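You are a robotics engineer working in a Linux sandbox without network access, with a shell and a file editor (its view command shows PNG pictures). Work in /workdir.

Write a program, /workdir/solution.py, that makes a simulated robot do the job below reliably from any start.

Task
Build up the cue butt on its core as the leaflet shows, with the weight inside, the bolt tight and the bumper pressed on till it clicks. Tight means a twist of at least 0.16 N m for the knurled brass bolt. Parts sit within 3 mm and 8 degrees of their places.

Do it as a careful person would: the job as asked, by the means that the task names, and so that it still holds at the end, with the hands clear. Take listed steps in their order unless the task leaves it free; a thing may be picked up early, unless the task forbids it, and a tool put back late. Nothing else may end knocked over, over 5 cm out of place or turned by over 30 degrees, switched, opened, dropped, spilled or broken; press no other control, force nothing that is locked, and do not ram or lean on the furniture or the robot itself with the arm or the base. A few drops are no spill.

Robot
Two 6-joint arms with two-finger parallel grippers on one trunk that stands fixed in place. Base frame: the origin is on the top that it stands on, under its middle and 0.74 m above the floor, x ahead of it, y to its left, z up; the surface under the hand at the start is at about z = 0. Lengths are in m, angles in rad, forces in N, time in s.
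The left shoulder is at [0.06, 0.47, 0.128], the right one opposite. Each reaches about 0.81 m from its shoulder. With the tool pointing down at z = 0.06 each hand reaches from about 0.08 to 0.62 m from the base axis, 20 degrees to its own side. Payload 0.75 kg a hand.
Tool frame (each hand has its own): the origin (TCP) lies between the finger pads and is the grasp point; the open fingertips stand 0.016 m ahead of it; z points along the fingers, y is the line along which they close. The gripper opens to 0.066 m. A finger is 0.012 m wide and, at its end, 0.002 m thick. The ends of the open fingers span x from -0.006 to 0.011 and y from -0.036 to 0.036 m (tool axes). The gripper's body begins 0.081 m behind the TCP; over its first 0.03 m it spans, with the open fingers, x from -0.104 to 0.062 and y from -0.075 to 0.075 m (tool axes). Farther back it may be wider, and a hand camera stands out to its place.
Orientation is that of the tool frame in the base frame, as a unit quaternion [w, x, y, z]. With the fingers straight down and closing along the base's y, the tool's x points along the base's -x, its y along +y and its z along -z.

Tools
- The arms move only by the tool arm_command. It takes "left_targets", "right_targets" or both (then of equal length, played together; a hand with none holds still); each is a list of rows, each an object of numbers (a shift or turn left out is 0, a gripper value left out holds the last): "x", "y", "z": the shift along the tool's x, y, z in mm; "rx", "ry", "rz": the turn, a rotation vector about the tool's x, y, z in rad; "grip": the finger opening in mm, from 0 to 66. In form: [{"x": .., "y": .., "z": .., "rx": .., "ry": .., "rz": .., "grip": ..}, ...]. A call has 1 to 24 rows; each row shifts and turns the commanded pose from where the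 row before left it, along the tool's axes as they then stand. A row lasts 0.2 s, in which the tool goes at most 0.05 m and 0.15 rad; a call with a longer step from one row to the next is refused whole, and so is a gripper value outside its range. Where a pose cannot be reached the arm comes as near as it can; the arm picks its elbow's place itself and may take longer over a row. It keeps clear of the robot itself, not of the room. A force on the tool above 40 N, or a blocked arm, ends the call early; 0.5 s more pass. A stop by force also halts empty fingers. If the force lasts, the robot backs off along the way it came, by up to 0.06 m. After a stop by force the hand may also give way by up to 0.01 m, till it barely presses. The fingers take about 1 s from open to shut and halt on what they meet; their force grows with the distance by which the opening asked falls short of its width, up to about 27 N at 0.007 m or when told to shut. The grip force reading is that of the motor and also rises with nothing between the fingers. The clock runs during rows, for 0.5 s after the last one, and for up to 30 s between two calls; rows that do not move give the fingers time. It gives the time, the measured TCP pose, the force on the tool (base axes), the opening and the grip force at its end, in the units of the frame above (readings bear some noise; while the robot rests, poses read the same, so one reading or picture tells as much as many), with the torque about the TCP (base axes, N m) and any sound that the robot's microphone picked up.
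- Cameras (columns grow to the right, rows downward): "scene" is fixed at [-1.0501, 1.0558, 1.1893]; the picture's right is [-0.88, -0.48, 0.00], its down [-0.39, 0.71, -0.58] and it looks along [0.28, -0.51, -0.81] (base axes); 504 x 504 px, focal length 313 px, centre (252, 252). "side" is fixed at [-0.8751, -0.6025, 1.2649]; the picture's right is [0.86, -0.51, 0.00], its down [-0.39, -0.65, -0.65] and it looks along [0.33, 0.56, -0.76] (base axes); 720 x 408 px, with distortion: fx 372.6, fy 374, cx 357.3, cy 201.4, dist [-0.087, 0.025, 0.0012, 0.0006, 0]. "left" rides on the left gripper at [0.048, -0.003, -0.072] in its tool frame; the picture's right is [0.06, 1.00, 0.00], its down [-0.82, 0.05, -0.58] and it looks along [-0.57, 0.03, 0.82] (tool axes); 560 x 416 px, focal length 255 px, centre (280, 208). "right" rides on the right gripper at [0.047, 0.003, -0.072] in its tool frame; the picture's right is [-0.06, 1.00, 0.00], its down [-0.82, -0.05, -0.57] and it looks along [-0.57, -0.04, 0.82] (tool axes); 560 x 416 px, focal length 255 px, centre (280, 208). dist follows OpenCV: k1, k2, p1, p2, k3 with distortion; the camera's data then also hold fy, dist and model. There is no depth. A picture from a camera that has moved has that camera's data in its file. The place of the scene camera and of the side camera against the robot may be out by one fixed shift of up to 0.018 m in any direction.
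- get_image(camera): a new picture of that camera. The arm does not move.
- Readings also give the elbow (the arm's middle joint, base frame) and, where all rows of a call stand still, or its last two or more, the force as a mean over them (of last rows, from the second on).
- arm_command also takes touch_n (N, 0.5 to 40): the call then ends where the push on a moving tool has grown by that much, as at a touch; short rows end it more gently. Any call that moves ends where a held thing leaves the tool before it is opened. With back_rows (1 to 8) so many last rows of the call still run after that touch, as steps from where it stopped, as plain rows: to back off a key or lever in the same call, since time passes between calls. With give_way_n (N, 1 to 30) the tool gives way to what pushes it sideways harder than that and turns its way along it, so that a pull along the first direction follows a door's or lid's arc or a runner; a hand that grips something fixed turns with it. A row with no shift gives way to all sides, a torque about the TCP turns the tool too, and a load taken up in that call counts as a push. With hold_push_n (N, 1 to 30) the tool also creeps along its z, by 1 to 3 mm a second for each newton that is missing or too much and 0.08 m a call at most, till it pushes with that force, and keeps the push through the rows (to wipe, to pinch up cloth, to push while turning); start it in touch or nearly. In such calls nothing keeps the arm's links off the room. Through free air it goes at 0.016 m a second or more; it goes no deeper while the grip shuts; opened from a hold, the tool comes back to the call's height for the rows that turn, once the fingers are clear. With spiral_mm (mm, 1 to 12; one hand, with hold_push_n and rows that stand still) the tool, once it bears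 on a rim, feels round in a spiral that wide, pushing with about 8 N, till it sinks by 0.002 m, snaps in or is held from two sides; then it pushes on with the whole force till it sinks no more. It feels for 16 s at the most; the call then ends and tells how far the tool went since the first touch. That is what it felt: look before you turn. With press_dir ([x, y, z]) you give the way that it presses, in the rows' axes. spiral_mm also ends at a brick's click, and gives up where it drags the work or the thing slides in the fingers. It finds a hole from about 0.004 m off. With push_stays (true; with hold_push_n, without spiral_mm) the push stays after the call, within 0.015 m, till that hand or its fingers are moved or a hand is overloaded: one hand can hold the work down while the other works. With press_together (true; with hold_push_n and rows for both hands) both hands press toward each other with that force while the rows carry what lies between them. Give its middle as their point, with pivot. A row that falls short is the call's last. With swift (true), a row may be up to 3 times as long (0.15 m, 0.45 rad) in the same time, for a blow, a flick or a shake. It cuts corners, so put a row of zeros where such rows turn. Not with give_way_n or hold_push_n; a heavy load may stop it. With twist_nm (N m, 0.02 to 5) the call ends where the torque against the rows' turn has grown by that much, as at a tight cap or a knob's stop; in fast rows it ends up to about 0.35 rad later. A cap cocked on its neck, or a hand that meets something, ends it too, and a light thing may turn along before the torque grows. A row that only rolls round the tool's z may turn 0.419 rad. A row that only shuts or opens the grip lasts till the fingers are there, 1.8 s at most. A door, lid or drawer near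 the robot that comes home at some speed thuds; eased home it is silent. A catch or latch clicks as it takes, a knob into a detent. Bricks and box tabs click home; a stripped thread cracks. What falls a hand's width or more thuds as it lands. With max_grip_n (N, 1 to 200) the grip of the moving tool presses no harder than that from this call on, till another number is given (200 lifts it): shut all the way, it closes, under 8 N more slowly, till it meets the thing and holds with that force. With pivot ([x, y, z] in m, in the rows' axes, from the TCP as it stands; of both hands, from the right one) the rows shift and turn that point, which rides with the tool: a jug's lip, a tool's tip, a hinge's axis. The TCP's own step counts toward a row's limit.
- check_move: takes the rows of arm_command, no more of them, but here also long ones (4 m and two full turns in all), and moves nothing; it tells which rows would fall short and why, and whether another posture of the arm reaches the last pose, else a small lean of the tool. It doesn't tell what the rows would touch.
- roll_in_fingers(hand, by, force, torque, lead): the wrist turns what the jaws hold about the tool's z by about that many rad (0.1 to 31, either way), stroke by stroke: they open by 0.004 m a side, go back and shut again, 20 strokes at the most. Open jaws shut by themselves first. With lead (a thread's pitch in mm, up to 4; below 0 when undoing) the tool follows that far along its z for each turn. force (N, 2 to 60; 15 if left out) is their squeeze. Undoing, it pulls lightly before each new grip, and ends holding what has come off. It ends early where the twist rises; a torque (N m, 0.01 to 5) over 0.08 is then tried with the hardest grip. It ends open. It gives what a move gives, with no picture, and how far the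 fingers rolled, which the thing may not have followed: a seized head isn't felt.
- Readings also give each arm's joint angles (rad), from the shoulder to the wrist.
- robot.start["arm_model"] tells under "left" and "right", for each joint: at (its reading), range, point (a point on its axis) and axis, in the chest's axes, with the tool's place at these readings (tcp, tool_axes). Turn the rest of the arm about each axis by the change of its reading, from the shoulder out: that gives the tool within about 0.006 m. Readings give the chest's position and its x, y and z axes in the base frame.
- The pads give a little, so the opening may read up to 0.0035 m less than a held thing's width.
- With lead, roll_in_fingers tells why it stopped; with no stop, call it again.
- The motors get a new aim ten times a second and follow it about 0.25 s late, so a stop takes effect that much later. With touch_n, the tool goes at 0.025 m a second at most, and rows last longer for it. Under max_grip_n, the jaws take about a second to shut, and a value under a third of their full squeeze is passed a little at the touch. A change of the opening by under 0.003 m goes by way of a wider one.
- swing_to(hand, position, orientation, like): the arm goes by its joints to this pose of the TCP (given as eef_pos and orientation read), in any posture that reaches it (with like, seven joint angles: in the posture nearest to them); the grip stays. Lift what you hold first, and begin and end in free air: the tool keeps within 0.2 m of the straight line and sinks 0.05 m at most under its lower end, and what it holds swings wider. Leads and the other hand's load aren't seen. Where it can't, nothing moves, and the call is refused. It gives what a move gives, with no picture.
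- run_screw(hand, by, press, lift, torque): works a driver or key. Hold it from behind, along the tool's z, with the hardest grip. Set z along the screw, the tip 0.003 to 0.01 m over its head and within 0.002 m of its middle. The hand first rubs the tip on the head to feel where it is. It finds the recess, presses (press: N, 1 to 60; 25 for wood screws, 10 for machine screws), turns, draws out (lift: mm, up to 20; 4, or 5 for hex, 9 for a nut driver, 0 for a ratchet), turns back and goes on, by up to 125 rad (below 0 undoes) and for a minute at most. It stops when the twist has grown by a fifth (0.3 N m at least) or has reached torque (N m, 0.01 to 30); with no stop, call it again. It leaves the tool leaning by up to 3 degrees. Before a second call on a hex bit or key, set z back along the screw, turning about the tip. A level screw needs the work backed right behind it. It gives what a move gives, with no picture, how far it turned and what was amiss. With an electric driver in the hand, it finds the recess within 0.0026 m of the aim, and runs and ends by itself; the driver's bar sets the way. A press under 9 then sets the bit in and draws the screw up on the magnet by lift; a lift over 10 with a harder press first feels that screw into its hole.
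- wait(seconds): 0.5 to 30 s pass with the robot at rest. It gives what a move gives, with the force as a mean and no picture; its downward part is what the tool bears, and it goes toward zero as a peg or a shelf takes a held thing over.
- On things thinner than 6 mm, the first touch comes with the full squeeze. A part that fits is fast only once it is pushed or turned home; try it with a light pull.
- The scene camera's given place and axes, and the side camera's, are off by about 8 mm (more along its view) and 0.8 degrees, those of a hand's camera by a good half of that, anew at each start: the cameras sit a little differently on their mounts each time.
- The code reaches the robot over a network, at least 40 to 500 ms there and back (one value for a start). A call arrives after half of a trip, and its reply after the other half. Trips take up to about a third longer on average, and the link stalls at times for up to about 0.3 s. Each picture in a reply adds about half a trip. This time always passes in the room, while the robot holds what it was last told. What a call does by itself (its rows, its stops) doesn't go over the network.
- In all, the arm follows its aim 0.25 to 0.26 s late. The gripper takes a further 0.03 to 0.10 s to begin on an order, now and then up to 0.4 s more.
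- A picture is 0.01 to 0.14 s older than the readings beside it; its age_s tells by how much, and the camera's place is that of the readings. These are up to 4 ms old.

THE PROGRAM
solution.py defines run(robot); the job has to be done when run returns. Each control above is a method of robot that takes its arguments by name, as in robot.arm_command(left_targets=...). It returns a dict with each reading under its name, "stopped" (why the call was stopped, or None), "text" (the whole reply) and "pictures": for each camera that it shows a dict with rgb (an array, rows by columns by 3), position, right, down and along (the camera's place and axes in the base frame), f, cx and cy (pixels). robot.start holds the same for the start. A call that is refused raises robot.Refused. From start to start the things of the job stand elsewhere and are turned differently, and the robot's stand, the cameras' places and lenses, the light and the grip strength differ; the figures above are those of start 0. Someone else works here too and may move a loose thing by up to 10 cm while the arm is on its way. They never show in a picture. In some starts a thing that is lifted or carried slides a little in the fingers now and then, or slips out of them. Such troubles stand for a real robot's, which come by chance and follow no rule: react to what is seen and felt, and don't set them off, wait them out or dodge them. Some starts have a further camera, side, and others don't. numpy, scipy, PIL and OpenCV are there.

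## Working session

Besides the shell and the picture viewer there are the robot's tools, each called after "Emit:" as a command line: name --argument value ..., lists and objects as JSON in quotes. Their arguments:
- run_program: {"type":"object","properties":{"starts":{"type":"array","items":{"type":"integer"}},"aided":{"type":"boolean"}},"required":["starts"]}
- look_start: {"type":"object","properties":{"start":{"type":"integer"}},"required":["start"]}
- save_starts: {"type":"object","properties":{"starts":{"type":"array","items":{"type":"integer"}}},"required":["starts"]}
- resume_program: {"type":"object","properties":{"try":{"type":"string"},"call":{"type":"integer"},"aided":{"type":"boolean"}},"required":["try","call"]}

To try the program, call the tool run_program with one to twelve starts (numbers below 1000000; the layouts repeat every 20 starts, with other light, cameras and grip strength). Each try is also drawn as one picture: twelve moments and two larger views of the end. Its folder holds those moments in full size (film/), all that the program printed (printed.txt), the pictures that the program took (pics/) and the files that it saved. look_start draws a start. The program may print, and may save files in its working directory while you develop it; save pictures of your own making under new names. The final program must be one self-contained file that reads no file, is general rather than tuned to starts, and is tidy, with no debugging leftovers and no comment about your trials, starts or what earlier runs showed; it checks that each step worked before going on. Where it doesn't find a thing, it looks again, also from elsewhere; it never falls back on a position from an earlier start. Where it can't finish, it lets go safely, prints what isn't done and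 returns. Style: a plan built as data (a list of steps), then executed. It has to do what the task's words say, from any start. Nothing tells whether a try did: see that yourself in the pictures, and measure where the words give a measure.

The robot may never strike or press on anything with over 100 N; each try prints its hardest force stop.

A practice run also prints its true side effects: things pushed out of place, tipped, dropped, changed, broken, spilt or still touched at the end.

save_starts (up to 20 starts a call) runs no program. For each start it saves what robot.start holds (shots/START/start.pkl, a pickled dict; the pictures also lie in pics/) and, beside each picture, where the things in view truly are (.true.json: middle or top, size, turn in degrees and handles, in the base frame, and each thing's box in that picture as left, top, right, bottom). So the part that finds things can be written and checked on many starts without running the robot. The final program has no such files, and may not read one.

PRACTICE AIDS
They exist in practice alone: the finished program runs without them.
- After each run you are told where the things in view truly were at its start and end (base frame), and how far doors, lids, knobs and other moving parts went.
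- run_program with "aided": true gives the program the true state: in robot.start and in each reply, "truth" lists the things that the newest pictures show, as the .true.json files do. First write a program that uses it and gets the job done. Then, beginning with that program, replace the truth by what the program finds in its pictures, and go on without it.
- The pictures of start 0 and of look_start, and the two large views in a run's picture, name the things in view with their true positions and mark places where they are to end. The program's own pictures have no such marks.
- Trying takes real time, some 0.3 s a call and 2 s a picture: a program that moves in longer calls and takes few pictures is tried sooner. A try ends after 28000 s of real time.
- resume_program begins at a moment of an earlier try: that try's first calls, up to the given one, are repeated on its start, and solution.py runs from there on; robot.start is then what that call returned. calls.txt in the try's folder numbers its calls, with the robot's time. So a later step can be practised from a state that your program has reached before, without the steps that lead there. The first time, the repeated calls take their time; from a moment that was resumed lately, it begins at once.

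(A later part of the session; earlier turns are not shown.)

```bash
cd /workdir; cat src/80_search.py src/88_scout.py
```

```text
# ------------------------------------------------------------------------------- finding things

CELL = 3 * MM
BENCH = np.stack(np.mgrid[-0.15:0.66:CELL, -0.51:0.51:CELL, 0:1], axis=-1)[:, :, 0]  # the table, as a grid
PAPER, GREEN = np.array([-0.08, -0.18]), np.array([-0.33, -0.03])  # redness and yellowness
# Brightness, redness, yellowness and mottling of each kind of thing, and how widely they vary.
LOOKS = {
    "black ring": ((-0.8, -0.05, -0.13, 0.05), (0.35, 0.05, 0.08, 0.08)),
    "checked ring": ((-0.35, -0.02, -0.04, 0.5), (0.3, 0.05, 0.09, 0.25)),
    "red ring": ((-0.35, 0.6, -0.12, 0.03), (0.3, 0.22, 0.08, 0.08)),
    "blue ring": ((-0.2, -0.38, -0.53, 0.03), (0.25, 0.12, 0.1, 0.08)),
    "sleeve": ((-0.42, 0.33, 0.25, 0.03), (0.33, 0.1, 0.15, 0.08)),
    "cap": ((0.2, -0.07, -0.17, 0.02), (0.22, 0.03, 0.04, 0.08)),
    "weight": ((-0.25, 0.02, -0.04, 0.06), (0.3, 0.06, 0.08, 0.1)),
    "bolt": ((-0.25, 0.03, 0.16, 0.05), (0.35, 0.06, 0.13, 0.1)),
    "bumper": ((-1.2, -0.02, -0.1, 0.03), (0.3, 0.06, 0.08, 0.08)),
}


def attitudes():
    """Directions that a loose thing's axis may have, upright first."""
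    axes = []
    for tilt in np.linspace(0, np.pi, 9):
        count = max(1, round(24 * np.sin(tilt)))
        axes += list(np.cos(tilt) * Z + np.sin(tilt) * heading(2 * np.pi * np.arange(count) / count))
    return axes


def likeness(view, chroma, tolerance):
    return np.exp(-0.5 * (length(view.tones(view.rgb)[..., 1:] - chroma) / tolerance) ** 2).astype(np.float32)


def find_leaflet(views):
    """The leaflet's frame: the one that has paper just inside its front face and none just outside."""
    papers = [cv2.GaussianBlur((2 * likeness(view, PAPER, 0.06) - 1) * view.clear, (0, 0), 2) for view in views]
    best, span = np.array([0.52, 0.0, 0.0]), np.array([0.2, 0.3, 0.5])
    for band in (0.03, 0.012, 0.005):
        rises, sides = np.linspace(0.1, 0.9, 6), np.linspace(-0.19, 0.19, 12)
        inside = [(band / 0.28, y) for y in sides] + [(k, s * (LEAFLET_HALF_WIDTH - band)) for k in rises for s in (1, -1)]
        outside = [(k, s * (LEAFLET_HALF_WIDTH + band)) for k in rises for s in (1, -1)]
        points = [(LEAFLET_HALF_DEPTH * (k - 1), y, LEAFLET_HEIGHT * k) for k, y in inside + outside]
        points += [(-LEAFLET_HALF_DEPTH - band, y, 0) for y in sides]
        tried = best + span * np.mgrid[-1:1:17j, -1:1:17j, -1:1:13j].reshape(3, -1).T
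        points = apply(level_frame(*tried.T), np.array(points))
        paper = sum(sample(paper, view.project(points)) for paper, view in zip(papers, views))
        score = paper[:, : len(inside)].sum(axis=1) - paper[:, len(inside) :].sum(axis=1)
        best, span = tried[score.argmax()], span * 0.22
    if np.maximum(paper[score.argmax(), : len(inside)], 0).sum() < 8:
        raise Setback("the leaflet was not seen")
    return level_frame(*best)


def bare_ground(scene, view, things):
    """For each pixel: 1 if it should show the table, 2 the board, 3 the holder's foot, 0 something else that is known."""
    ground = np.ones(view.clear.shape, np.uint8)
    corners = np.array([[-1, -1, 0], [1, -1, 0], [1, 1, 0], [-1, 1, 0]])
    bottom = corners * [*BOARD_HALF, 0]
    view.fill(ground, apply(scene.board, np.vstack([bottom, bottom + BOARD_TOP * Z])), 0, 2)
    view.fill(ground, apply(scene.board, corners * [*(BOARD_HALF - 3 * MM), 0] + BOARD_TOP * Z), 2)
    view.fill(ground, apply(scene.board, BOARD_LABEL), 0, 1)
    ridge = np.array([[0, s * LEAFLET_HALF_WIDTH, LEAFLET_HEIGHT] for s in (1, -1)])
    view.fill(ground, apply(scene.leaflet, np.vstack([corners * [LEAFLET_HALF_DEPTH, LEAFLET_HALF_WIDTH, 0], ridge])), 0, 3)
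    view.fill(ground, np.vstack([end + 0.027 * corners for end in MAST_POLE]), 0)
    for thing in sorted([*things, *scene.fixtures], key=lambda thing: thing.kind != "holder"):
        for k, (radius, *heights) in enumerate(thing.shape.drums):
            view.fill(ground, np.vstack([thing.place.point(h) + radius * thing.spokes(24) for h in heights]), 0, 2)
            if thing.kind == "holder" and k == 0:
                view.fill(ground, thing.place.point(heights[1]) + (radius - 5 * MM) * thing.spokes(24), 3)
    return ground * (view.clear > 0)


def oddness(view, ground):
    """How unlike the ground round it each pixel of the ground is, and whether there is such plain ground."""
    tones = view.tones(cv2.GaussianBlur(view.rgb, (0, 0), 0.7)).astype(np.float32) * np.float32([0.25, 1, 1])
    odd, plain = np.zeros(ground.shape, np.float32), np.zeros(ground.shape, np.float32)
    for label, chroma in ((1, [0.13, 0.09]), (2, [0, 0]), (3, GREEN)):
        region = np.float32(ground == label)
        weights = region * (length(tones[..., 1:] - chroma) < 0.13)
        for _ in range(2):
            total = cv2.blur(weights, (45, 45))
            unlike = length(tones - cv2.blur(tones * weights[..., None], (45, 45)) / (total[..., None] + 1e-6))
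            weights = np.float32(region * (unlike < 0.07))
        odd += region * np.minimum(unlike, 0.25)
        plain += region * (total > 0.3 * cv2.blur(region, (45, 45)))
    return odd, plain


def from_above(views, maps, weights, height):
    """A weighted mean, over the views, of maps of their pixels, on the bench's grid at some height."""
    total = count = 0
    for view, values, weight in zip(views, maps, weights):
        pixels = view.project(BENCH + height * Z)
        weight = sample(weight, pixels) * np.minimum(0.3 / length(BENCH - view.eye), 1.3) ** 4
        total, count = total + weight * sample(values, pixels), count + weight
    return np.float32(total / (count + 0.1))


def find_holder(scene, views, shape=None):
    """Find the holder by its green foot, then measure it."""
    usable = [np.float32(bare_ground(scene, view, []) > 0) for view in views]
    green = from_above(views, [likeness(view, GREEN, 0.1) for view in views], usable, 0.02)
    green = cv2.GaussianBlur(green, (0, 0), 0.03 / CELL)
    if green.max() > 0.15:
        spot = BENCH[np.unravel_index(green.argmax(), green.shape)]
        views = best_views(views, spot, [], 5)
        _, holder = max(match(scene, Thing("holder", Place(spot), shape), [Z], views), key=lambda found: found[0])
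        holder = fit(holder, views, STANDING)
        if max(agreement(holder, view)[0] for view in views) > 0.4:
            return holder
    raise Setback("the holder was not seen")


def without_streaks(strength):
    """A map less whatever runs on in a line for longer than any part does: edges and long shadows."""
    widened, streaks = cv2.dilate(strength, np.ones((3, 3))), 0
    for end in np.round(14 * heading(np.arange(20) * np.pi / 20)[:, :2]).astype(int):
        line = cv2.line(np.zeros((29, 29), np.uint8), (14 - end).tolist(), (14 + end).tolist(), 1)
        streaks = np.maximum(streaks, cv2.morphologyEx(widened, cv2.MORPH_OPEN, line))
    return strength - streaks


def odd_spots(scene, views):
    """Places where something unknown seems to be, plainest first."""
    maps, usable = zip(*(oddness(view, bare_ground(scene, view, scene.things)) for view in views))
    maps = [np.log(cv2.GaussianBlur(odd, (0, 0), 1) / 0.05 + 0.3) for odd in maps]
    heights = np.array([7, 18, 29, 40]) * MM
    layers = [from_above(views, maps, usable, height) for height in heights]
    layers = np.array([without_streaks(cv2.GaussianBlur(layer, (0, 0), 0.8)) for layer in layers])
    strength, spots = layers.max(axis=0), []
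    while strength.max() > 0.15 and len(spots) < 40:
        cell = np.unravel_index(strength.argmax(), strength.shape)
        spots.append(BENCH[cell] + Z * heights[layers[:, cell[0], cell[1]].argmax()])
        strength[length(BENCH - BENCH[cell]) < 0.024] = 0
    return spots


def best_views(views, point, blockers, count=3):
    """The nearest few views that show a point and what is close about it."""
    about_it = point + 0.014 * np.array([X, -X, Y, -Y, Z, 0 * Z])
    shown = [(visible(about_it, view, blockers).mean(), view) for view in views]
    shown.sort(key=lambda entry: length(point - entry[1].eye) / (entry[0] + 0.01) ** 2)
    return [view for share, view in shown[:count] if share > 0.45]


def match(scene, thing, axes, views, within=0.024):
    """For each direction of its axis: the best place for a thing near where it is, and a rough score."""
    grid = level_grid(within, within / 10)
    for axis in axes:
        model = thing.pointed(axis)
        skin = model.skin(16)
        lowest = skin[skin[:, 2] < skin[:, 2].min() + 0.5 * MM].mean(axis=0)
        shifts = grid + Z * (scene.ground(lowest + grid) - lowest[2])[:, None]
        scores = edge_scores(model, views, shifts, within / 10)
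        yield scores.max(), model.shifted(shifts[scores.argmax()])


def colour_misfit(thing, view, blockers=()):
    """How many times its usual spread a thing's colour is off, in this view."""
    tones = view.tones(sample(view.rgb, view.project(coat(thing, view, blockers))))
    if len(tones) < 6:
        return 1.5
    usual, spread = LOOKS[thing.kind]
    return length((np.r_[np.median(tones, axis=0), np.median(np.abs(np.diff(tones[:, 0])))] - usual) / spread)


def merit(thing, views, blockers=()):
    """How sure it is that the thing is there: from 0.25 up it is likely, 0.6 is as good as it gets."""
    shares, counts = np.array([agreement(thing, view, blockers) for view in views]).T
    misfits = np.array([colour_misfit(thing, view, blockers) for view in views])
    return np.average(shares - 0.1 * np.clip(misfits - 1.5, 0, 6), weights=counts + 1e-6)


def is_level(thing):
    return abs(thing.place.axis[2]) > 0.99


def right_way_round(cup, views):
    """A cup, turned end over end if its end faces tell so: its bottom is evenly shaded, its mouth is not."""
    votes = 0
    for view in views:
        facing = dot(unit(view.eye - cup.middle), cup.place.axis)
        face = cup.place.point(cup.shape.height * (facing > 0)) + MM * np.array([3, 7, 11])[:, None, None] * cup.spokes(24)
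        if view.shows(face).all():
            shading = np.ptp(np.percentile(view.tones(sample(view.rgb, view.project(face)))[..., 0], [4, 96]))
            note("cup", facing, shading)  #dbg
            votes += facing * np.clip(0.75 - shading, -0.3, 0.3)
    return cup if votes >= 0 else cup.pointed(-cup.place.axis)


def identify(scene, spot, kinds, views, within=0.024):
    """The thing of one of these kinds that best explains what the views show near a spot, and its merit."""
    best, blockers = (-np.inf, -np.inf, None), scene.things
    for kind in kinds:
        thing = Thing(kind, Place(spot - Z * SHAPES[kind].height / 2))
        axes = [axis for axis in attitudes() if axis[2] > -0.01 or kind == "bolt"]
        upright, *others = match(scene, thing, axes, views, within)
        for _, guess in [upright, *sorted(others, key=lambda found: -found[0])[:5]]:
            level = is_level(guess)
            guess = fit(guess, views, STANDING if level else TUMBLED, blockers)
            worth = merit(guess, views, blockers)
            size = sum(agreement(guess, view, blockers)[1] for view in views)
            best = max(best, ((worth - 0.15 + 0.05 * level) * np.sqrt(size), worth, guess), key=lambda entry: entry[0])
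    return best[2], best[1]


# -------------------------------------------------------------------------------- looking about

# Where a hand looks from to survey the bench: x, y to its own side, its yaw and its lean.
SURVEY = [
    (0.36, 0.42, 0, 0),
    (0.33, 0.20, 0, 0),
    (0.20, 0.18, 0, 0),
    (0.08, 0.18, 0, 0),
    (-0.03, 0.20, -90, 0),
    (0.22, 0.10, -90, 0),
    (0.30, 0.28, -90, 0),
    (0.36, 0.42, -90, 0),
    (0.30, 0.20, -150, 0),
    (0.25, 0.15, -40, -28),
    (0.25, 0.25, 30, 14),
]
SIGHT = about(1, -22 * DEG) @ Z  # a line of sight, in the tool's axes, that passes clear of the fingers


def board_vantage(scene, arm, board, earlier):
    """A pose high over the bench that shows many of the board's rings, in a posture unlike the earlier ones."""
    spots = np.mgrid[0:0.41:0.05, -0.1:0.41:0.05, PARKED[2] : 1].reshape(3, -1).T * [1, arm.sign, 1]
    poses = frame(downward(TURNS[::2], DEG * np.array([[0], [-25], [15]])), spots[:, None, None]).reshape(-1, 4, 4)
    rings = apply(inverse(poses @ arm.mount), apply(board, RING_MIDDLES))
    inner = cv2.erode(earlier[0].clear, np.ones((41, 41)))
    shown = sample(inner, earlier[0].project(rings, np.eye(4))) * np.minimum(0.42 / length(rings), 1) ** 2
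    novelty = np.min([length((arm.joints_for(poses) - view.read_joints) * [2, 2, 2, 2, 2, 0.5]) for view in earlier], axis=0)
    rating = 0.6 * shown.sum(axis=1) + 2 * np.minimum(np.nan_to_num(novelty), 1.2)
    return poses[(rating + ease_of(scene, arm, poses[:, None], OPEN, ())).argmax()]


def vantages(scene, arm, point, distance, slant, earlier, skip):
    """Poses for a look at a point, rated by their ease, a clear line of sight, its slant and its novelty."""
    axes = downward(TURNS, DEG * np.array([[0], [-15], [15], [-30], [30], [-45], [45]])).reshape(-1, 3, 3)
    sights = axes @ SIGHT
    poses = frame(axes, point - distance * sights - axes @ arm.mount[:3, 3])
    poses = shifted(poses, sights * np.minimum(poses[:, 2, 3] - 0.095, 0)[:, None] / -sights[:, 2:])
    rating = ease_of(scene, arm, poses[:, None], OPEN, ()) - 2 * np.abs(angle_between(sights, -Z) - slant)
    rating -= 0.6 * angle_between(axes[..., 2], -Z) + 0.4 * np.nan_to_num(np.abs(arm.joints_for(poses) - arm.joints).max(axis=1))
    lines = point - sights[:, None] * np.arange(0.03, distance, 0.015)[:, None]
    rating += 150 * np.minimum(scene.distance(lines, skip, False).min(axis=1), 0.02)
    for view in earlier:
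        rating += 4 * np.minimum(angle_between(sights, point - view.eye), 35 * DEG)
    return [Grasp(value, arm, pose, OPEN) for value, pose in zip(rating, poses)]


def sightings(scene, view, pose):
    """Two poses close to this one from which the camera sees the top of the work past the load."""
    arm, holder = view.arm, scene.holder
    top = holder.place.point(holder.shape.height)
    points = np.vstack([top + 14 * MM * heading(TURNS[::2]), top - 15 * MM * Z + 18 * MM * heading(TURNS[::4])])
    shifts = MM * np.mgrid[-48:49:8, -48:49:8, 16:47:15].reshape(3, -1).T
    camera = pose @ arm.mount
    shown = sample(view.clear, view.project(points - shifts[:, None], camera)).mean(axis=1)
    rating = 8 * shown - 25 * length(shifts) + ease_of(scene, arm, shifted(pose, shifts)[:, None], arm.width, ())
    sights = top - camera[:3, 3] - shifts
    pairs = rating + rating[:, None] + 12 * np.minimum(angle_between(sights, sights[:, None]), 16 * DEG)
    if pairs.max() == -np.inf:
        raise Setback("there is no place to look at the core from")
    return shifted(pose, shifts[list(np.unravel_index(pairs.argmax(), pairs.shape))])


class Scout:
    """Looks about with the hands' cameras and keeps the scene up to date."""

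    def __init__(self, scene, parts):
        self.scene = scene
        self.wanted = list(parts)  # those that are not yet fitted
        self.last_seen = {}  # where things were that have since been lost
        self.doubts = []  # where things seemed to be that could not be taken
        self.lost_holder = None
        self.surveys = 0

    @property
    def missing(self):
        return sorted({kind for kind in self.wanted if self.wanted.count(kind) > len(self.scene.find(kind))})

    def lose(self, thing):
        self.scene.things = self.scene.others(thing)
        self.last_seen[thing.kind] = thing.middle * [1, 1, 0]

    def doubt(self, thing):
        self.lose(thing)
        self.doubts.append(thing.middle)

    def lose_holder(self):
        self.lost_holder = self.scene.holder
        self.lose(self.lost_holder)

    def survey(self):
        """Calibrate the arms and find what is on the bench."""
        scene, views = self.scene, self.look_round()
        spotted = self.spot_board(views)
        scene.furnish(calibrate(scene.arms, views, spotted), find_leaflet(views))
        scene.things = [find_holder(scene, views)]
        for ring in BOARD_RINGS:
            ring = ring.moved(scene.board)
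            near = best_views(views, ring.middle, scene.things)
            if near and merit(fit(ring, near, STANDING, scene.things), near, scene.things) > 0.4:
                scene.things.append(ring)
        note("survey", scene.board[:2, 3] / MM, len(views), len(scene.things), truly(scene.holder))  #dbg
        self.take_stock(views, [])
        for kind in self.missing:
            with suppress(Setback):
                self.search(kind)

    def look_round(self):
        """Views of the whole bench from high up; each further survey looks from other places."""
        scene, views = self.scene, []
        aside = 0.02 * min(self.surveys, 1) * heading(2.4 * self.surveys)
        self.surveys += 1
        for arm in scene.arms:
            arm.anchor()
        for arm in scene.arms:
            for x, y, yaw, lean in SURVEY:
                pose = frame(downward(yaw * DEG * arm.sign, lean * DEG), aside + [x, y * arm.sign, PARKED[2]])
                if arm.room(arm.joints_for(pose)) > -0.1:
                    scene.travel(arm, pose, grip=OPEN)
                    views.append(arm.look())
            if not any(calibrate_mount(view) for view in views if view.arm is arm):
                raise Setback(f"the {arm.side} fingers were not made out")
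        for view in views:
            view.refresh()
        return views

    def spot_board(self, views):
        """The rings of the board in these views, adding more views till each hand has seen enough of them."""
        rough = max(map(spot_rings, views), key=lambda spotting: len(spotting.numbers)).board
        spotted = [spotting for view in views if len((spotting := spot_rings(view, rough)).numbers) >= 4]
        for arm in reversed(self.scene.arms):
            for _ in range(6):
                if sum(spotting.view.arm is arm for spotting in spotted) >= 6:
                    break
                pose = board_vantage(self.scene, arm, level_frame(*rough), [view for view in views if view.arm is arm])
                self.scene.travel(arm, pose)
                views.append(arm.look())
                if len((spotting := spot_rings(views[-1], rough)).numbers) >= 4:
                    spotted.append(spotting)
                note("board view", arm.side, len(spotting.numbers))  #dbg
        return spotted

    def look_at(self, point, distance=0.17, slant=25 * DEG, earlier=(), skip=()):
        scene = self.scene
        options = [o for arm in scene.arms if not arm.load for o in vantages(scene, arm, point, distance, slant, earlier, skip)]
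        for option in sorted((o for o in options if o.ease > -np.inf), key=lambda o: -o.ease)[:12:3]:
            try:
                scene.travel(option.arm, option.pose, grip=OPEN)
                return option.arm.look()
            except Setback:
                note("LOOK FAILED", option.arm.side, option.pose[:3, 3] / MM)  #dbg
                option.arm.anchor()
        raise Setback("a place could not be looked at")

    def examine(self, guess):
        """Take two close looks at something; if it proves to be a missing part, add it to the scene and say so."""
        scene, views = self.scene, []
        with suppress(Setback):
            for _ in range(2):
                tag("examine", guess.kind)  #dbg
                views.append(self.look_at(guess.middle, earlier=views))
        if not views:
            return False
        rivals = [kind for kind in self.wanted if "ring" not in kind]
        thing, worth = identify(scene, guess.middle, sorted({*self.missing, *rivals}), views, 0.012)
        if thing.kind == "bumper":
            thing = fit(right_way_round(thing, views), views, STANDING if is_level(thing) else TUMBLED, scene.things)
        note("examined", guess.kind, guess.middle / MM, thing.kind, worth, thing.place.tilt / DEG, truly(thing))  #dbg
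        if worth < 0.4 or thing.kind not in self.missing or not self.is_unknown(thing.middle):
            return False
        scene.things.append(thing)
        return True

    def is_unknown(self, point):
        """Whether nothing known stands at a point, and it has not led astray twice."""
        probe = np.r_[point[:2], max(point[2] + 4 * MM, self.scene.ground(point) + 8 * MM)]
        doubts = sum(length((point - doubt)[:2]) < 0.015 for doubt in self.doubts)
        return self.scene.distance(probe[None], ground=False)[0] > 4 * MM and doubts < 2

    def take_stock(self, views, examined):
        """Look into what the views show that might be a missing part, the plainest first."""
        scene, spots, tried = self.scene, odd_spots(self.scene, views), []
        bar, patience = 0.3, 14
        while spots and self.missing and patience:
            spot = spots.pop(0)
            near = best_views(views, spot, scene.things, 4)
            if not near or not self.is_unknown(spot) or any(length((spot - other)[:2]) < 8 * MM for other in tried):
                continue
            tried.append(spot)
            guess, worth = identify(scene, spot, self.missing, near)
            note("spot", spot / MM, guess.kind, worth)  #dbg
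            if worth > bar and self.is_unknown(guess.middle) and all(length(guess.middle - p) > 0.012 for p in examined):
                examined.append(guess.middle)
                if self.examine(guess):
                    spots = odd_spots(scene, views)
                    continue
                bar += 0.04
            patience -= 1

    def search(self, kind):
        """Look over the bench, outward from where a part was last seen, till it is found."""
        scene, views, examined = self.scene, [], []
        start = self.last_seen.get(kind, scene.board[:3, 3])
        looks = 2.0 * (scene.distance(BENCH + 0.01 * Z, ground=False) < 0.005)
        for _ in range(12):
            if kind not in self.missing or looks.min() >= 2:
                break
            for _ in range(3):
                point = BENCH[np.unravel_index((length(BENCH - start) + (looks >= 2)).argmin(), looks.shape)]
                looks += length(BENCH - point) < 0.04
                with suppress(Setback):
                    tag("search", kind)  #dbg
                    view = self.look_at(point + 0.01 * Z, 0.3, earlier=views[-1:])
                    shown = np.float32(bare_ground(scene, view, scene.things) > 0)
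                    looks += sample(shown, view.project(BENCH + 0.01 * Z)) * (length(BENCH - view.eye) < 0.42)
                    views.append(view)
            if views:
                self.take_stock(views[-6:], examined)
        if kind in self.missing:
            self.doubts.clear()
            raise Setback(f"the {kind} was not found")

    def search_for_holder(self):
        """Look from high up for a holder that is no longer where it was."""
        views = []
        for _ in range(4):
            views.append(self.look_at(self.lost_holder.place.foot, 0.42, earlier=views))
        self.scene.things.append(find_holder(self.scene, views, self.lost_holder.shape))
        self.lost_holder = None
```

```bash
cd /workdir; cat src/85_grasp.py; cat dev/util.py dev/rec.py dev/truth.py; cat tools/t33.py tools/t32.py tools/t30.py
```

```text
# ------------------------------------------------------------------------------ choosing a grasp

PAD, TIP = 2.5 * MM, 16 * MM  # x of the pads' middle and z of the fingertips
TURNS = np.arange(24) * np.pi / 12
LEANS = DEG * np.array([0, -10, 10, -20, 20, -30, 30, -40, 40, -52, 52, -62, 62, -75, 75, -90, 90])
LEANS = np.r_[LEANS, np.pi - LEANS[:11]]
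HOVER = 55 * MM
# How high above its foot each kind of thing is gripped, and how far past that the fingertips reach.
GRIPS = {
    "black ring": (2.5 * MM, 5.5 * MM),
    "checked ring": (4 * MM, 6 * MM),
    "red ring": (2.5 * MM, 5.5 * MM),
    "sleeve": (36 * MM, 12 * MM),
    "cap": (13 * MM, 9 * MM),
    "weight": (32 * MM, 8 * MM),
    "bolt": (20.5 * MM, 5.5 * MM),
    "bumper": (11 * MM, 8 * MM),
}


@dataclass(frozen=True, eq=False)
class Grasp:
    """A way to have a thing in a hand at some place, and how easy that is: the more the better."""

    ease: float
    arm: Arm = None
    pose: np.ndarray = None
    opening: float = None
    way: np.ndarray = None  # the direction in which the hand comes in


NO_GRASP = Grasp(-np.inf)


def easiest(grasps):
    return max(grasps, key=lambda grasp: grasp.ease, default=NO_GRASP)


def in_fingers(thing, lean):
    """The thing in the frame of a hand that holds it with this lean against its axis."""
    height, past = GRIPS[thing.kind]
    axis = downward(0, lean)[2]
    return thing.at(Place(np.array([PAD, 0, TIP - past]) - height * axis, axis))


def hand_poses(held, place):
    """Poses that bring a held thing to a place, one for each turn about its axis."""
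    own = frame(axes_along(held.place.axis), held.place.foot)
    return frame(axes_along(place.axis) @ about(2, TURNS), place.foot) @ inverse(own)


def aligned(pose, held, place):
    """The pose nearest to this one that brings a held thing to a place."""
    axis = pose[:3, :3] @ held.place.axis
    axes = rotation(unit(np.cross(axis, place.axis)) * angle_between(axis, place.axis)) @ pose[:3, :3]
    return frame(axes, place.foot - axes @ held.place.foot)


def ease_of(scene, arm, runs, width, skip):
    """How easily the arm goes through each run of poses; minus infinity where it cannot."""
    q = arm.joints_for(runs)
    room = arm.room(q).min(axis=1)
    ease = np.minimum(room, 0.25) * 4 + 3 * np.minimum(np.nan_to_num(q[..., 1]).min(axis=1) + 0.2, 0)
    able = (room > 0.03) & (np.ptp(q, axis=1).max(axis=1) < 1)
    clear = np.zeros(len(runs))
    if able.any():
        clear[able] = scene.clearance(arm, q[able].reshape(-1, 6), width, None, skip, True).reshape(able.sum(), -1).min(axis=1)
    return np.where(clear > 0.3 * MM, ease + 1.5 * np.log(np.clip(clear / (12 * MM), 0.01, 1)), -np.inf)


def depth_lost(scene, poses, width):
    """How far each pose has to be drawn back to keep the fingertips off the ground."""
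    tips = apply(poses, np.vstack([finger_points(width)[:24], finger_points(width + 12 * MM)[:12]]))
    return np.maximum(scene.ground(tips) + 0.5 * MM - tips[..., 2], 0).max(axis=-1) / np.maximum(-poses[..., 2, 2], 0.01)


def grasp_on_bench(scene, arm, thing, lean):
    """The easiest way to take a thing up from where it is, or to put it down there, with this lean."""
    width, past = 2 * thing.shape.radius, GRIPS[thing.kind][1]
    poses = hand_poses(in_fingers(thing, lean), thing.place)
    lost = depth_lost(scene, poses, width)
    poses, lost = backed(poses, lost)[lost < past], lost[lost < past]
    steep = unit(poses[:, :3, 1] * poses[:, 2:3, 1] - Z)  # as nearly straight down as the fingers allow
    grasps = []
    for ways, gap, cost in ((poses[:, :3, 2], 7 * MM, 0), (poses[:, :3, 2], 3.5 * MM, 1), (steep, 4 * MM, 1.2)):
        runs = np.stack([shifted(poses, shift) for shift in (0, -0.4 * HOVER * ways, -HOVER * ways, 0.03 * Z)], axis=1)
        ease = ease_of(scene, arm, runs, width + 2 * gap, [thing]) - cost - 2 * (lost / past) ** 2
        grasps += [Grasp(value, arm, pose, width + 2 * gap, way) for value, pose, way in zip(ease, poses, ways)]
    return easiest(grasps)


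def grasp_at_core(scene, arm, held, depth):
    """The easiest way to bring a held thing over the top of the work and this far down."""
    holder = scene.holder
    poses = hand_poses(held, holder.place.raised(holder.shape.height))
    runs = np.stack([shifted(poses, rise * Z) for rise in (-depth, -depth / 2, 0, 0.03)], axis=1)
    opening = 2 * held.shape.radius + 10 * MM
    return easiest(Grasp(ease, arm, pose, opening) for ease, pose in zip(ease_of(scene, arm, runs, opening, [holder]), poses))


def lean_cost(lean):
    return 1.2 * abs(lean)


def direct_grasp(scene, thing, depth):
    """The easiest grasp of a thing with which the same hand can then bring it to the core."""
    grasps = []
    for arm in scene.arms:
        for lean in LEANS:
            grasp = grasp_on_bench(scene, arm, thing, lean)
            if grasp.ease > -np.inf:
                onward = grasp_at_core(scene, arm, in_fingers(thing, lean), depth)
                grasps.append(replace(grasp, ease=grasp.ease + onward.ease - lean_cost(lean)))
    return easiest(grasps)


def free_spots(scene, skip=()):
    """A few places on the table, apart from each other and from everything else."""
    cells = BENCH[::6, ::6].reshape(-1, 3)
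    cells = cells[(cells[:, 0] > 0.05) & (cells[:, 0] < 0.42) & (np.abs(cells[:, 1]) < 0.41)]
    round_them = cells[:, None] + 0.04 * Z + np.array([0, 0.04, 0.08])[:, None, None, None] * heading(TURNS[::3])
    room = np.minimum(scene.distance(round_them, skip, False), 0.03).mean(axis=(0, 2))
    room *= (scene.distance(cells + 0.02 * Z, skip, False) > 0.035) & (np.abs(scene.board_distance(cells)) > 0.035)
    spots = []
    while room.max() > 0 and len(spots) < 8:
        spots.append(cells[room.argmax()])
        room[length(cells - spots[-1]) < 0.09] = 0
    return [spot + Z * scene.ground(spot) for spot in spots]


def resting(thing, spot, axis):
    """The thing just over a spot on the ground."""
    thing = thing.at(Place(spot, axis))
    return thing.shifted((spot - thing.middle) * [1, 1, 0] + Z * (spot[2] + 1 * MM - thing.skin(16)[:, 2].min()))


def relay(scene, thing, depth, least):
    """A grasp, and where to put the thing down for a better one; both easier than the least ease.

    That is upright if it can be, else on its side, else still upside down but with more room about it.
    """
    picks = [(lean, grasp_on_bench(scene, arm, thing, lean)) for arm in scene.arms for lean in LEANS]
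    picks = [(lean, grasp) for lean, grasp in picks if grasp.ease > least]
    for axes in ([Z], heading(TURNS[::2]), [-Z]) if picks else ():
        options = []
        for there in (resting(thing, spot, axis) for spot in free_spots(scene, [thing]) for axis in axes):
            ways = [(grasp.ease + grasp_on_bench(scene, grasp.arm, there, lean).ease, grasp) for lean, grasp in picks]
            options.append((*max(ways, key=lambda way: way[0]), there))
        for ease, grasp, there in sorted(options, key=lambda option: -option[0])[:8]:
            only_way = there.place.tilt > 3 and least == -np.inf
            if ease > least and (only_way or direct_grasp(scene, there, depth).ease > least):
                return grasp, there
    return NO_GRASP, None


def grasp_to_put_down(scene, arm, there):
    """The easiest way to bring the load to a place on the bench."""
    poses = hand_poses(arm.load, there.place)
    poses = shifted(poses, Z * (depth_lost(scene, poses, arm.width) * -poses[:, 2, 2])[:, None])
    runs = np.stack([poses, backed(poses, HOVER), shifted(poses, 0.03 * Z)], axis=1)
    opening = 2 * there.shape.radius + 10 * MM
    return easiest(Grasp(ease, arm, pose, opening) for ease, pose in zip(ease_of(scene, arm, runs, opening, []), poses))


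_NOTES=open('notes.txt','w'); RESUME=None
def note(*a):
    def f(x):
        if isinstance(x,(float,np.floating)): return '%.2f'%x
        if isinstance(x,tuple): return '('+' '.join(map(f,x))+')'
        if isinstance(x,(np.ndarray,list)): return '['+' '.join('%.1f'%v for v in np.ravel(x))+']'
        return str(x)
    print(REC.n,*map(f,a),file=_NOTES,flush=True)
def tag(*a): REC.tag=a
def _true(kind): return [o for o in getattr(REC,'truth',[]) if KIND.get(o['name'])==kind]
def truly(t):
    T=_true(t.kind)
    if not T: return ''
    m=t.place.point(SHAPES[t.kind].height/2); o=min(T,key=lambda o:length(o['centre']-m))
    return 'err[%.0f %.0f %.0f]T%d'%(*(m-o['centre'])/MM,o['tilt'])
def rel_truth(kind):
    T,H=_true(kind),_true('holder')
    if not T or not H: return ''
    c=np.array(H[0]['centre']); o=min(T,key=lambda o:length((o['centre']-c)[:2])-.05*o['centre'][2])
    return 'true[%.0f %.0f %.0f]T%d'%(*(o['centre']-c-Z*(SHAPES[kind].height/2+.0825))/MM,o['tilt'])+(' hy%d'%H[0]['yaw'] if kind=='bolt' else '')
def _plain(x):
    if isinstance(x,Thing): return ('Thing',x.kind,x.place.foot,x.place.axis,_plain(x.shape))
    if isinstance(x,Shape): return ('Shape',x.drums,x.rims,x.lowest)
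    if isinstance(x,list): return [_plain(y) for y in x]
    return x
def _rich(x):
    if isinstance(x,tuple) and isinstance(x[0],str) and x[0]=='Thing': return Thing(x[1],Place(x[2],x[3]),_rich(x[4]) if x[1]=='holder' or x[1] not in SHAPES else None)
    if isinstance(x,tuple) and isinstance(x[0],str) and x[0]=='Shape': return Shape(x[1],x[2],x[-1])
    if isinstance(x,list): return [_rich(y) for y in x]
    return x
def dump(job,k):
    import pickle
    P=lambda o:{a:_plain(v) for a,v in vars(o).items() if a not in('robot','reply','scene','scout','arms')}
    pickle.dump(dict(arms=[P(a) for a in job.scene.arms],scene=P(job.scene),scout=P(job.scout),job=P(job),n=REC.n,k=k),open('s%d.pkl'%k,'wb'))
    note('==== STEP',k,PLAN[k].title,'t',REC.t)
def fill_state(job,d):
    for o,v in [*zip(job.scene.arms,d['arms']),(job.scene,d['scene']),(job.scout,d['scout']),(job,d['job'])]: vars(o).update({a:_rich(x) for a,x in v.items()})
def resume(job,robot):
    import pickle
    if not RESUME: return job,0
    d=pickle.load(open('/workdir/runs/'+RESUME+'.pkl','rb')); fill_state(job,d); REC.n=d['n']
    for a in job.scene.arms: a.note(robot.start) if 'left_width' in robot.start else 0
    return job,d['k']


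# ---- development wrapper ----
import pickle as _pk, time as _tm, traceback as _tb
class _Rec:
    def __init__(s, robot):
        s._r = robot; s.start = robot.start; s.Refused = robot.Refused
        s.log = [dict(kind='start', res=robot.start)]; s.tag = None; s.n = 0; s.t = 0
    def __getattr__(s, name):
        def call(**k):
            res = getattr(s._r, name)(**k); s.n += 1; s.t = res.get('time_s', s.t)
            keep = {a: b for a, b in res.items() if a != 'pictures'}
            keep['pictures'] = {c: {a: b for a, b in p.items() if a != 'rgb'} for c, p in (res.get('pictures') or {}).items()}
            s.log.append(dict(kind=name, n=s.n, args=k, res=keep, tag=s.tag))
            if 'truth' in res: s.truth = res['truth']
            return res
        return call
    def save(s):
        s.log[0] = dict(kind='start', res={**s.start, 'pictures': {c: {a: b for a, b in p.items() if a != 'rgb'} for c, p in s.start['pictures'].items()}})
        _pk.dump(s.log, open('log.pkl', 'wb'))
_run = run
def run(robot):
    global REC
    REC = _Rec(robot); t = _tm.time()
    try: _run(REC)
    except Exception: print(_tb.format_exc())
    finally:
        REC.save(); print('wall', round(_tm.time() - t), 'cpu', round(_tm.process_time()), 'calls', REC.n, 'sim', REC.t)
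KIND={'butt core holder':'holder','black ring':'black ring','checked ring':'checked ring','red ring':'red ring','blue ring':'blue ring','brown burl sleeve':'sleeve','white butt cap':'cap','steel balance weight':'weight','knurled brass bolt':'bolt','rubber bumper':'bumper'}
def truth_scene(arms,truth):
    truth=[o for o in truth if o['name'] in KIND or 'board' in o['name'] or 'leaflet' in o['name']]
    sc=Scene(arms)
    for o in truth:
        c=np.array(o['centre'])
        if 'board' in o['name']: sc.board=level_frame(c[0],c[1],(o['yaw']+90)*DEG)
        elif 'leaflet' in o['name']: sc.leaflet=level_frame(c[0],c[1],(o['yaw']+90)*DEG)
        else: k=KIND[o['name']]; sc.things.append(Thing(k,Place(c-Z*SHAPES[k].height/2)))
    return sc
from lib import *
d,a0,a1=sys.argv[1],int(sys.argv[2]),int(sys.argv[3])
log=pickle.load(open(f'runs/{d}/log.pkl','rb'))
for e in log[1:]:
    if a0<=e['n']<=a1 and e['kind']=='arm_command':
        r=e['res']; s='left' if 'left_targets' in e['args'] else 'right'; T={KIND.get(o['name']):o for o in r.get('truth',[])}
        f=lambda k:(T[k]['yaw'],T[k]['centre']) if k in T else None
        print(e['n'],'q5 %.2f'%r[s+'_joint angles'][6],'tz %.2f'%r[s+'_torque'][2],'F',r.get(s+'_mean force'),'w %.1f g %.0f'%(r[s+'_width']*1e3,r[s+'_gripper_force']),'bolt',f('bolt'),'holder',f('holder'))
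from replay import *
def views_of(d,k,pred):
    R,job=job_at(d,k); arms={a.side:a for a in job.scene.arms}; out=[]
    for e in R.log[1:]:
        if 'left_width' in e['res']:
            for a in arms.values(): a.note(e['res'])
        if e['kind']=='get_image' and pred(e):
            c=e['args']['camera']; arms[c].load=None; v=View(arms[c],R.res(e['n'])['pictures'][c]); v.n=e['n']; v.tag=e['tag']; v.truth=e['res'].get('truth'); out.append(v)
    return job,out
if __name__=='__main__':
    ims=[]
    for d in('019_start4','019_start12','019_start10'):
        job,V=views_of(d,1,lambda e:e['tag']==('examine','bumper')); b=job.scene.find('bumper')[0]
        for v in V:
            if length(v.eye-b.middle)<.22:
                im=show(b,v,80,4,mark=False); ims.append(255*(im/255)**.7)
    tile(ims,4)
from replay import *
R=Replay(sys.argv[1]); ims=[]
for n in map(int,sys.argv[2:]):
    for c,p in R.res(n)['pictures'].items(): ims.append(p['rgb'])
tile(ims,2)
```

```bash
cd /workdir; ls runs | tail -20; for s in 1 17 4; do echo "--- $s"; sed -n '/STEP 12/,/STEP 13/p' runs/020_start$s/notes.txt | cut -c1-230 | head -40; done
```

```text
017_start12
018_start12
019_start10
019_start12
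019_start14
019_start16
019_start4
019_start7
020_start1
020_start13
020_start14
020_start15
020_start16
020_start17
020_start18
020_start19
020_start3
020_start4
020_start7
020_start8
--- 1
441 ==== STEP 12 screw the bolt tight t 1238.50
444 stroke gap 6.59 (0.64 86) off [0.3 -1.9 27.9] idle 0.10 true[0 0 -4]T0 hy-98
457 twists 0.04 0.01 -0.02 0.02 0.02 0.05 0.05 [191.1 -69.8 198.4] 22.30 28.50
462 stroke gap 6.44 (0.71 115) off [-0.4 -2.0 -5.8] idle 0.12 true[0 0 -5]T0 hy-98
476 twists 0.01 0.08 0.04 0.05 0.04 0.04 0.05 [190.8 -71.3 201.8] 22.60 29.30
481 stroke gap 5.23 (0.68 107) off [-0.2 -0.2 1.5] idle 0.07 true[0 0 -7]T0 hy-99
489 twists 0.05 0.03 0.10 0.05 0.03 0.04 0.05 [190.5 -72.0 202.3] 22.50 29.40
494 stroke gap 4.59 (0.63 105) off [0.2 -0.5 2.8] idle 0.11 true[0 0 -8]T0 hy-99
505 twists 0.04 0.04 0.05 -0.02 0.01 0.04 0.07 [190.8 -72.4 198.6] 22.70 29.70
510 stroke gap 3.36 (0.68 110) off [-1.6 -1.4 -0.3] idle 0.11 true[0 0 -9]T0 hy-99
529 twists 0.02 0.01 0.02 0.03 0.04 0.01 0.04 0.02 0.00 0.04 0.06 0.03 0.01 0.03 0.05 0.00 0.04 0.05 [190.1 -71.1 197.9] 22.50 29.70
534 stroke gap 1.75 (0.64 109) off [-1.8 -0.0 1.5] idle 0.14 true[0 0 -10]T0 hy-99
553 twists 0.01 0.02 0.02 0.01 0.04 0.02 0.03 0.01 0.01 0.03 0.03 0.00 0.04 0.01 0.06 0.05 0.03 0.03 [190.4 -72.3 198.7] 22.60 29.40
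558 stroke gap 0.73 (0.67 108) off [-1.6 -0.2 2.3] idle 0.10 true[0 0 -11]T0 hy-99
577 twists 0.06 0.04 0.05 0.05 0.05 0.03 0.01 0.01 0.03 0.04 0.02 0.03 0.02 0.04 0.00 0.05 -0.01 -0.03 [190.2 -71.7 198.4] 22.50 27.50
582 stroke gap -0.90 (0.70 105) off [-1.9 -0.0 3.8] idle 0.15 true[0 0 -13]T0 hy-99
608 SETBACK screw the bolt tight Setback('the right arm stopped short (stopped in row 4 (right hand): the held thing left the tool; the commanded pose is now the measured one)')
617 stroke gap 3.72 (0.27 84) off [1.2 8.9 31.9] idle 0.12 true[0 0 -13]T0 hy-109
644 twists 0.15 0.12 0.09 0.14 0.10 0.12 0.09 0.18 0.11 0.18 0.11 0.16 0.12 0.13 0.15 0.14 0.12 0.14 0.13 0.14 0.19 0.19 0.16 [194.0 -81.4 195.2] 22.70 30.50
649 stroke gap 1.89 (0.42 115) off [2.3 0.7 -3.9] idle 0.11 true[0 0 -13]T0 hy-110
650 ==== STEP 13 press the bumper on t 1697.20
--- 17
396 ==== STEP 12 screw the bolt tight t 1010.30
401 stroke gap 6.14 (0.64 98) off [-7.5 2.3 21.9] idle 0.08 true[0 0 -4]T0 hy-90
413 twists 0.03 0.05 0.05 0.02 0.03 0.05 0.03 [198.3 -7.8 201.7] 22.50 22.80
418 stroke gap 5.43 (0.64 121) off [-0.7 -0.5 1.3] idle 0.10 true[0 0 -5]T0 hy-94
426 twists 0.03 0.01 0.05 0.02 0.04 0.04 0.01 [198.8 -7.6 202.5] 22.50 23.30
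431 stroke gap 4.87 (0.53 116) off [-0.8 0.8 3.7] idle 0.13 true[0 0 -7]T0 hy-94
445 twists 0.06 0.02 0.06 0.05 0.02 0.01 0.00 [197.7 -5.9 201.2] 23.00 23.60
450 stroke gap 3.43 (0.62 116) off [0.4 -1.8 2.9] idle 0.10 true[0 0 -8]T0 hy-94
477 twists 0.02 0.07 0.03 0.04 0.03 0.03 0.04 0.00 0.01 0.03 0.04 0.02 0.04 0.03 0.01 0.07 0.03 0.05 [196.8 -4.9 199.2] 22.80 23.20
482 stroke gap 2.11 (0.63 118) off [-0.2 -1.9 3.2] idle 0.08 true[0 0 -9]T0 hy-95
505 twists 0.08 0.05 0.04 0.07 0.03 0.04 0.06 0.00 0.03 0.03 0.03 0.03 -0.03 0.03 0.05 0.06 0.00 0.05 [196.0 -2.6 199.4] 22.90 23.70
510 stroke gap 0.53 (0.64 113) off [-0.2 -3.3 5.1] idle 0.14 true[0 0 -10]T0 hy-94
533 twists 0.04 0.04 -0.06 0.03 0.07 0.03 0.07 0.05 0.05 0.07 -0.02 0.03 0.03 0.01 -0.01 0.04 0.05 0.02 [196.0 -1.8 196.8] 22.20 22.70
538 stroke gap -0.62 (0.62 118) off [-1.5 -1.2 1.4] idle 0.12 true[0 0 -11]T0 hy-94
557 twists 0.04 0.01 0.05 0.04 -0.01 0.03 0.02 0.04 0.02 0.04 0.01 0.04 0.05 0.05 0.05 0.07 0.04 0.05 [195.1 -1.0 196.8] 22.70 23.60
562 stroke gap -1.83 (0.67 112) off [-2.0 -0.2 6.6] idle 0.12 true[0 0 -13]T0 hy-95
593 twists 0.03 0.06 0.02 0.03 0.03 0.05 0.01 0.03 0.03 0.05 0.14 0.14 0.16 0.27 0.16 0.16 0.20 0.12 0.19 0.10 0.19 0.17 0.18 0.20 0.18 [195.3 3.8 196.8] 22.70 23.20
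598 stroke gap -2.30 (0.65 116) off [-3.8 -0.5 4.5] idle 0.09 true[0 0 -13]T0 hy-107
599 ==== STEP 13 press the bumper on t 1406.90
--- 4
432 ==== STEP 12 screw the bolt tight t 1014.80
438 stroke gap 6.53 (0.66 94) off [-0.4 4.3 27.1] idle 0.08 true[0 0 -4]T0 hy-90
452 twists 0.04 0.05 0.06 0.02 0.02 0.03 0.02 [200.7 -6.9 201.6] 22.40 24.00
457 stroke gap 6.17 (0.70 116) off [0.2 -0.7 1.1] idle 0.09 true[0 0 -5]T0 hy-92
465 twists 0.05 0.03 0.06 0.04 0.01 0.05 0.02 [199.4 -6.0 202.3] 22.50 25.10
470 stroke gap 5.39 (0.69 113) off [-0.6 0.0 3.2] idle 0.08 true[0 0 -7]T0 hy-93
482 twists 0.06 0.03 0.03 0.03 0.04 0.04 0.11 [193.5 -2.7 199.6] 22.50 25.60
487 stroke gap 3.93 (0.69 118) off [-1.7 0.3 -0.1] idle 0.07 true[0 0 -8]T0 hy-101
506 twists 0.05 0.04 0.03 0.04 0.03 0.04 0.03 -0.02 0.05 0.04 0.04 0.04 0.05 0.06 0.04 0.01 0.08 0.04 [196.1 -4.3 198.7] 22.60 24.10
511 stroke gap 3.09 (0.67 112) off [-1.2 1.1 3.0] idle 0.09 true[0 0 -9]T0 hy-101
536 twists 0.02 0.03 0.04 0.07 0.02 0.03 0.05 -0.02 0.03 -0.01 0.05 0.04 0.01 0.07 0.04 0.06 0.04 -0.01 [189.2 0.1 198.3] 22.70 25.80
541 stroke gap 1.50 (0.68 111) off [-0.8 3.0 3.9] idle 0.10 true[0 0 -10]T0 hy-107
568 twists 0.10 0.05 0.01 0.05 0.08 0.04 0.06 0.05 0.08 0.01 0.02 0.04 0.04 0.05 0.04 -0.00 0.02 0.06 [186.4 2.5 197.9] 22.60 24.50
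573 stroke gap 0.11 (0.67 109) off [-2.0 -0.9 5.6] idle 0.09 true[0 0 -11]T0 hy-109
596 twists 0.04 0.04 0.06 0.03 -0.01 0.02 -0.04 0.03 0.00 -0.04 0.02 -0.01 0.04 0.06 0.03 0.02 0.04 0.03 [185.2 3.4 196.5] 22.50 22.50
601 stroke gap -0.98 (0.70 116) off [-0.6 -1.2 2.2] idle 0.08 true[0 0 -13]T0 hy-111
625 twists 0.06 0.03 0.04 0.07 0.02 0.04 0.07 0.03 0.06 0.08 0.14 0.12 0.12 0.19 0.15 -0.00 0.15 0.07 0.15 0.07 0.17 0.06 0.18 [186.0 3.2 197.2] 22.40 25.30
630 stroke gap -1.76 (0.70 110) off [-2.0 0.7 4.9] idle 0.13 true[0 0 -13]T0 hy-113
651 twists 0.15 0.13 0.22 0.17 0.08 0.14 0.10 0.12 0.18 0.07 0.18 0.17 0.17 0.19 [179.9 5.4 195.9] 22.60 24.20
655 stroke gap -2.09 (0.67 115) off [-2.7 2.3 1.8] idle 0.11 true[0 0 -13]T0 hy-121
656 ==== STEP 13 press the bumper on t 1410.60
```

```bash
cd /workdir; cat start0/pics/000_scene.json | head -50; ls start0 start0/pics; ls old | head -50
```

```text
{"position": [-1.0501, 1.0558, 1.1893], "right": [-0.8784, -0.4779, 0.0], "down": [-0.3882, 0.7135, -0.5833], "along": [0.2788, -0.5123, -0.8123], "f": 313.3, "cx": 252.0, "cy": 252.0, "age_s": 0.094}start0:
pics

start0/pics:
000_left.json
000_left.png
000_right.json
000_right.png
000_scene.json
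000_scene.png
000_side.json
000_side.png
src_a
src_b
```

View /workdir/start0/pics/000_right.png

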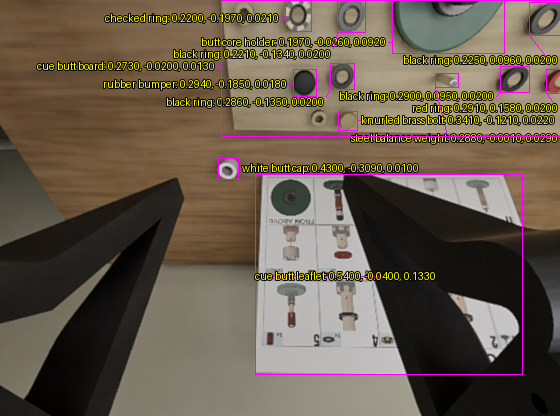

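```bash
cd /workdir; for s in 14; do echo "--- $s"; sed -n '/STEP 12/,/STEP 13/p' runs/020_start$s/notes.txt | cut -c1-230 | head -24; done; ls runs/020_start14 | head -30; cd tools; cat lib.py | head -40
```

```text
--- 14
661 ==== STEP 12 screw the bolt tight t 1886.80
667 stroke gap 6.53 (0.71 105) off [-2.6 3.8 23.3] idle 0.14 true[0 0 -4]T0 hy-90
679 twists -0.02 -0.03 -0.08 -0.07 -0.05 -0.01 0.02 [308.1 40.3 201.8] 22.60 29.00
684 stroke gap 6.19 (0.73 124) off [-0.7 -1.2 2.7] idle 0.09 true[0 0 -5]T0 hy-90
698 twists -0.03 0.00 -0.04 -0.01 -0.03 -0.01 0.03 [309.3 40.0 201.5] 22.80 29.50
703 stroke gap 5.10 (0.72 124) off [-0.7 -1.3 2.1] idle 0.09 true[0 0 -7]T0 hy-90
711 twists -0.01 0.00 0.03 0.05 0.03 0.01 0.04 [307.9 40.6 202.6] 22.60 26.60
716 stroke gap 4.06 (0.70 122) off [-1.1 -1.1 5.0] idle 0.07 true[0 0 -8]T0 hy-91
728 twists 0.01 0.01 0.02 0.02 -0.01 0.03 0.04 [307.0 41.8 199.1] 22.60 28.70
733 stroke gap 2.89 (0.72 123) off [0.4 -2.4 2.5] idle 0.07 true[0 0 -9]T0 hy-91
757 twists 0.01 0.04 -0.01 0.02 0.04 0.01 0.01 0.04 0.03 0.01 0.01 -0.01 0.03 0.01 0.04 0.01 -0.01 0.04 [307.4 42.1 197.6] 22.40 30.10
762 stroke gap 1.66 (0.69 123) off [-0.9 0.4 2.4] idle 0.12 true[0 0 -10]T0 hy-91
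781 twists -0.02 0.03 0.00 0.02 0.04 0.02 0.06 0.00 0.05 -0.03 0.03 0.05 0.01 0.02 0.06 0.02 -0.02 0.03 [306.5 42.8 199.1] 22.40 28.90
786 stroke gap 0.25 (0.70 122) off [-0.4 -1.3 4.4] idle 0.12 true[0 0 -11]T0 hy-92
812 twists 0.02 0.05 0.02 0.04 0.05 -0.01 0.02 0.04 0.02 0.02 -0.03 -0.01 0.02 0.00 0.04 0.06 0.02 0.04 [303.0 43.9 195.9] 22.40 27.70
817 stroke gap -0.87 (0.69 124) off [-0.1 -1.5 2.8] idle 0.07 true[0 0 -13]T0 hy-93
842 SETBACK screw the bolt tight Setback('the left arm stopped short (stopped in row 4 (left hand): the held thing left the tool; the commanded pose is now the measured one)')
850 SETBACK screw the bolt tight Setback("the bolt's head was not made out")
871 stroke gap 7.29 (0.42 101) off [5.0 -0.6 26.3] idle 0.05 true[0 0 -13]T0 hy-107
882 stroke gap 6.96 (0.40 124) off [2.0 -1.1 1.3] idle 0.09 true[0 0 -13]T0 hy-107
887 stroke gap 7.15 (0.37 123) off [0.6 -2.9 1.6] idle 0.10 true[0 0 -13]T0 hy-107
896 stroke gap 7.41 (0.36 124) off [1.3 -2.0 1.1] idle 0.08 true[0 0 -13]T0 hy-107
901 stroke gap 7.16 (0.43 123) off [0.4 -0.2 2.0] idle 0.10 true[0 0 -13]T0 hy-107
906 stroke gap 7.17 (0.38 123) off [1.1 -2.3 2.5] idle 0.10 true[0 0 -13]T0 hy-107
calls.txt
film
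film.png
log.pkl
notes.txt
pics
printed.txt
s0.pkl
s1.pkl
s10.pkl
s11.pkl
s12.pkl
s2.pkl
s3.pkl
s4.pkl
s5.pkl
s6.pkl
s7.pkl
s8.pkl
s9.pkl
solution.py
import pickle,sys,glob,time,os
import numpy as np
if os.path.exists('/workdir/v/a.png'): os.remove('/workdir/v/a.png')
for f in sorted(glob.glob('/workdir/src/*.py')): exec(compile(open(f).read(),f,'exec'))
note=tag=lambda *a:0; truly=rel_truth=lambda *a:''
np.set_printoptions(precision=2,suppress=True,linewidth=200)
def load(d):
    log=pickle.load(open(d+'/log.pkl','rb'))
    files={c:iter(sorted(glob.glob(f'{d}/pics/*_{c}.png'),key=lambda f:int(os.path.basename(f).split('_')[0]))) for c in('left','right')}
    def rgb(n,c): return cv2.imread(next(files[c]))[...,::-1].copy()
    class R: start=log[0]['res']
    arms={s:Arm(R,s) for s in('left','right')}; views=[]; truth={}
    for e in log:
        r=e['res']
        if 'left_width' in r:
            for a in arms.values(): a.note(r)
        for o in r.get('truth',[]):
            if not any(length(np.subtract(o['centre'],p['centre']))<.004 for p in truth.setdefault(o['name'],[])): truth[o['name']].append(o)
        for c,p in (r.get('pictures') or {}).items():
            if c in arms:
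                v=View(arms[c],{**p,'rgb':rgb(e.get('n',0),c)}); v.tag=e.get('tag'); v.n=e.get('n',0); v.truth=r.get('truth'); views.append(v)
    return log,list(arms.values()),views,truth
def tile(ims,n,f='v/a.png'):
    h=max(i.shape[0] for i in ims); w=max(i.shape[1] for i in ims)
    ims=[np.pad(i,((0,h-i.shape[0]),(0,w-i.shape[1]),(0,0))) for i in ims]
    ims=ims+[0*ims[0]]*(-len(ims)%n); cv2.imwrite('/workdir/'+f,np.clip(np.vstack([np.hstack(ims[i:i+n]) for i in range(0,len(ims),n)])[...,::-1],0,255).astype(np.uint8))
def dots(im,px,c=(0,255,0),k=1,o=0):
    for p in np.reshape(px,(-1,2)):
        p=np.round((p-o+.5)*k-.5).astype(int)
        if 0<=p[0]<im.shape[1] and 0<=p[1]<im.shape[0]: im[p[1],p[0]]=c
    return im
def load_old(d):
    log=pickle.load(open(d+'/log.pkl','rb'))
    class R: start={**pickle.load(open('/workdir/shots/2/start.pkl','rb')),**log[0]['res']}
    arms={s:Arm(R,s) for s in('left','right')}; views=[]
    for c in arms: v=View(arms[c],R.start['pictures'][c]); v.tag=None; views.append(v)
    for e in log:
        if e['kind']=='pic':
            a=arms[e['cam']]; a.note(e['last']); v=View(a,e['res']['pictures'][e['cam']]); v.tag=e['tag']; views.append(v)
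    return list(arms.values()),views,R.start['truth']
```

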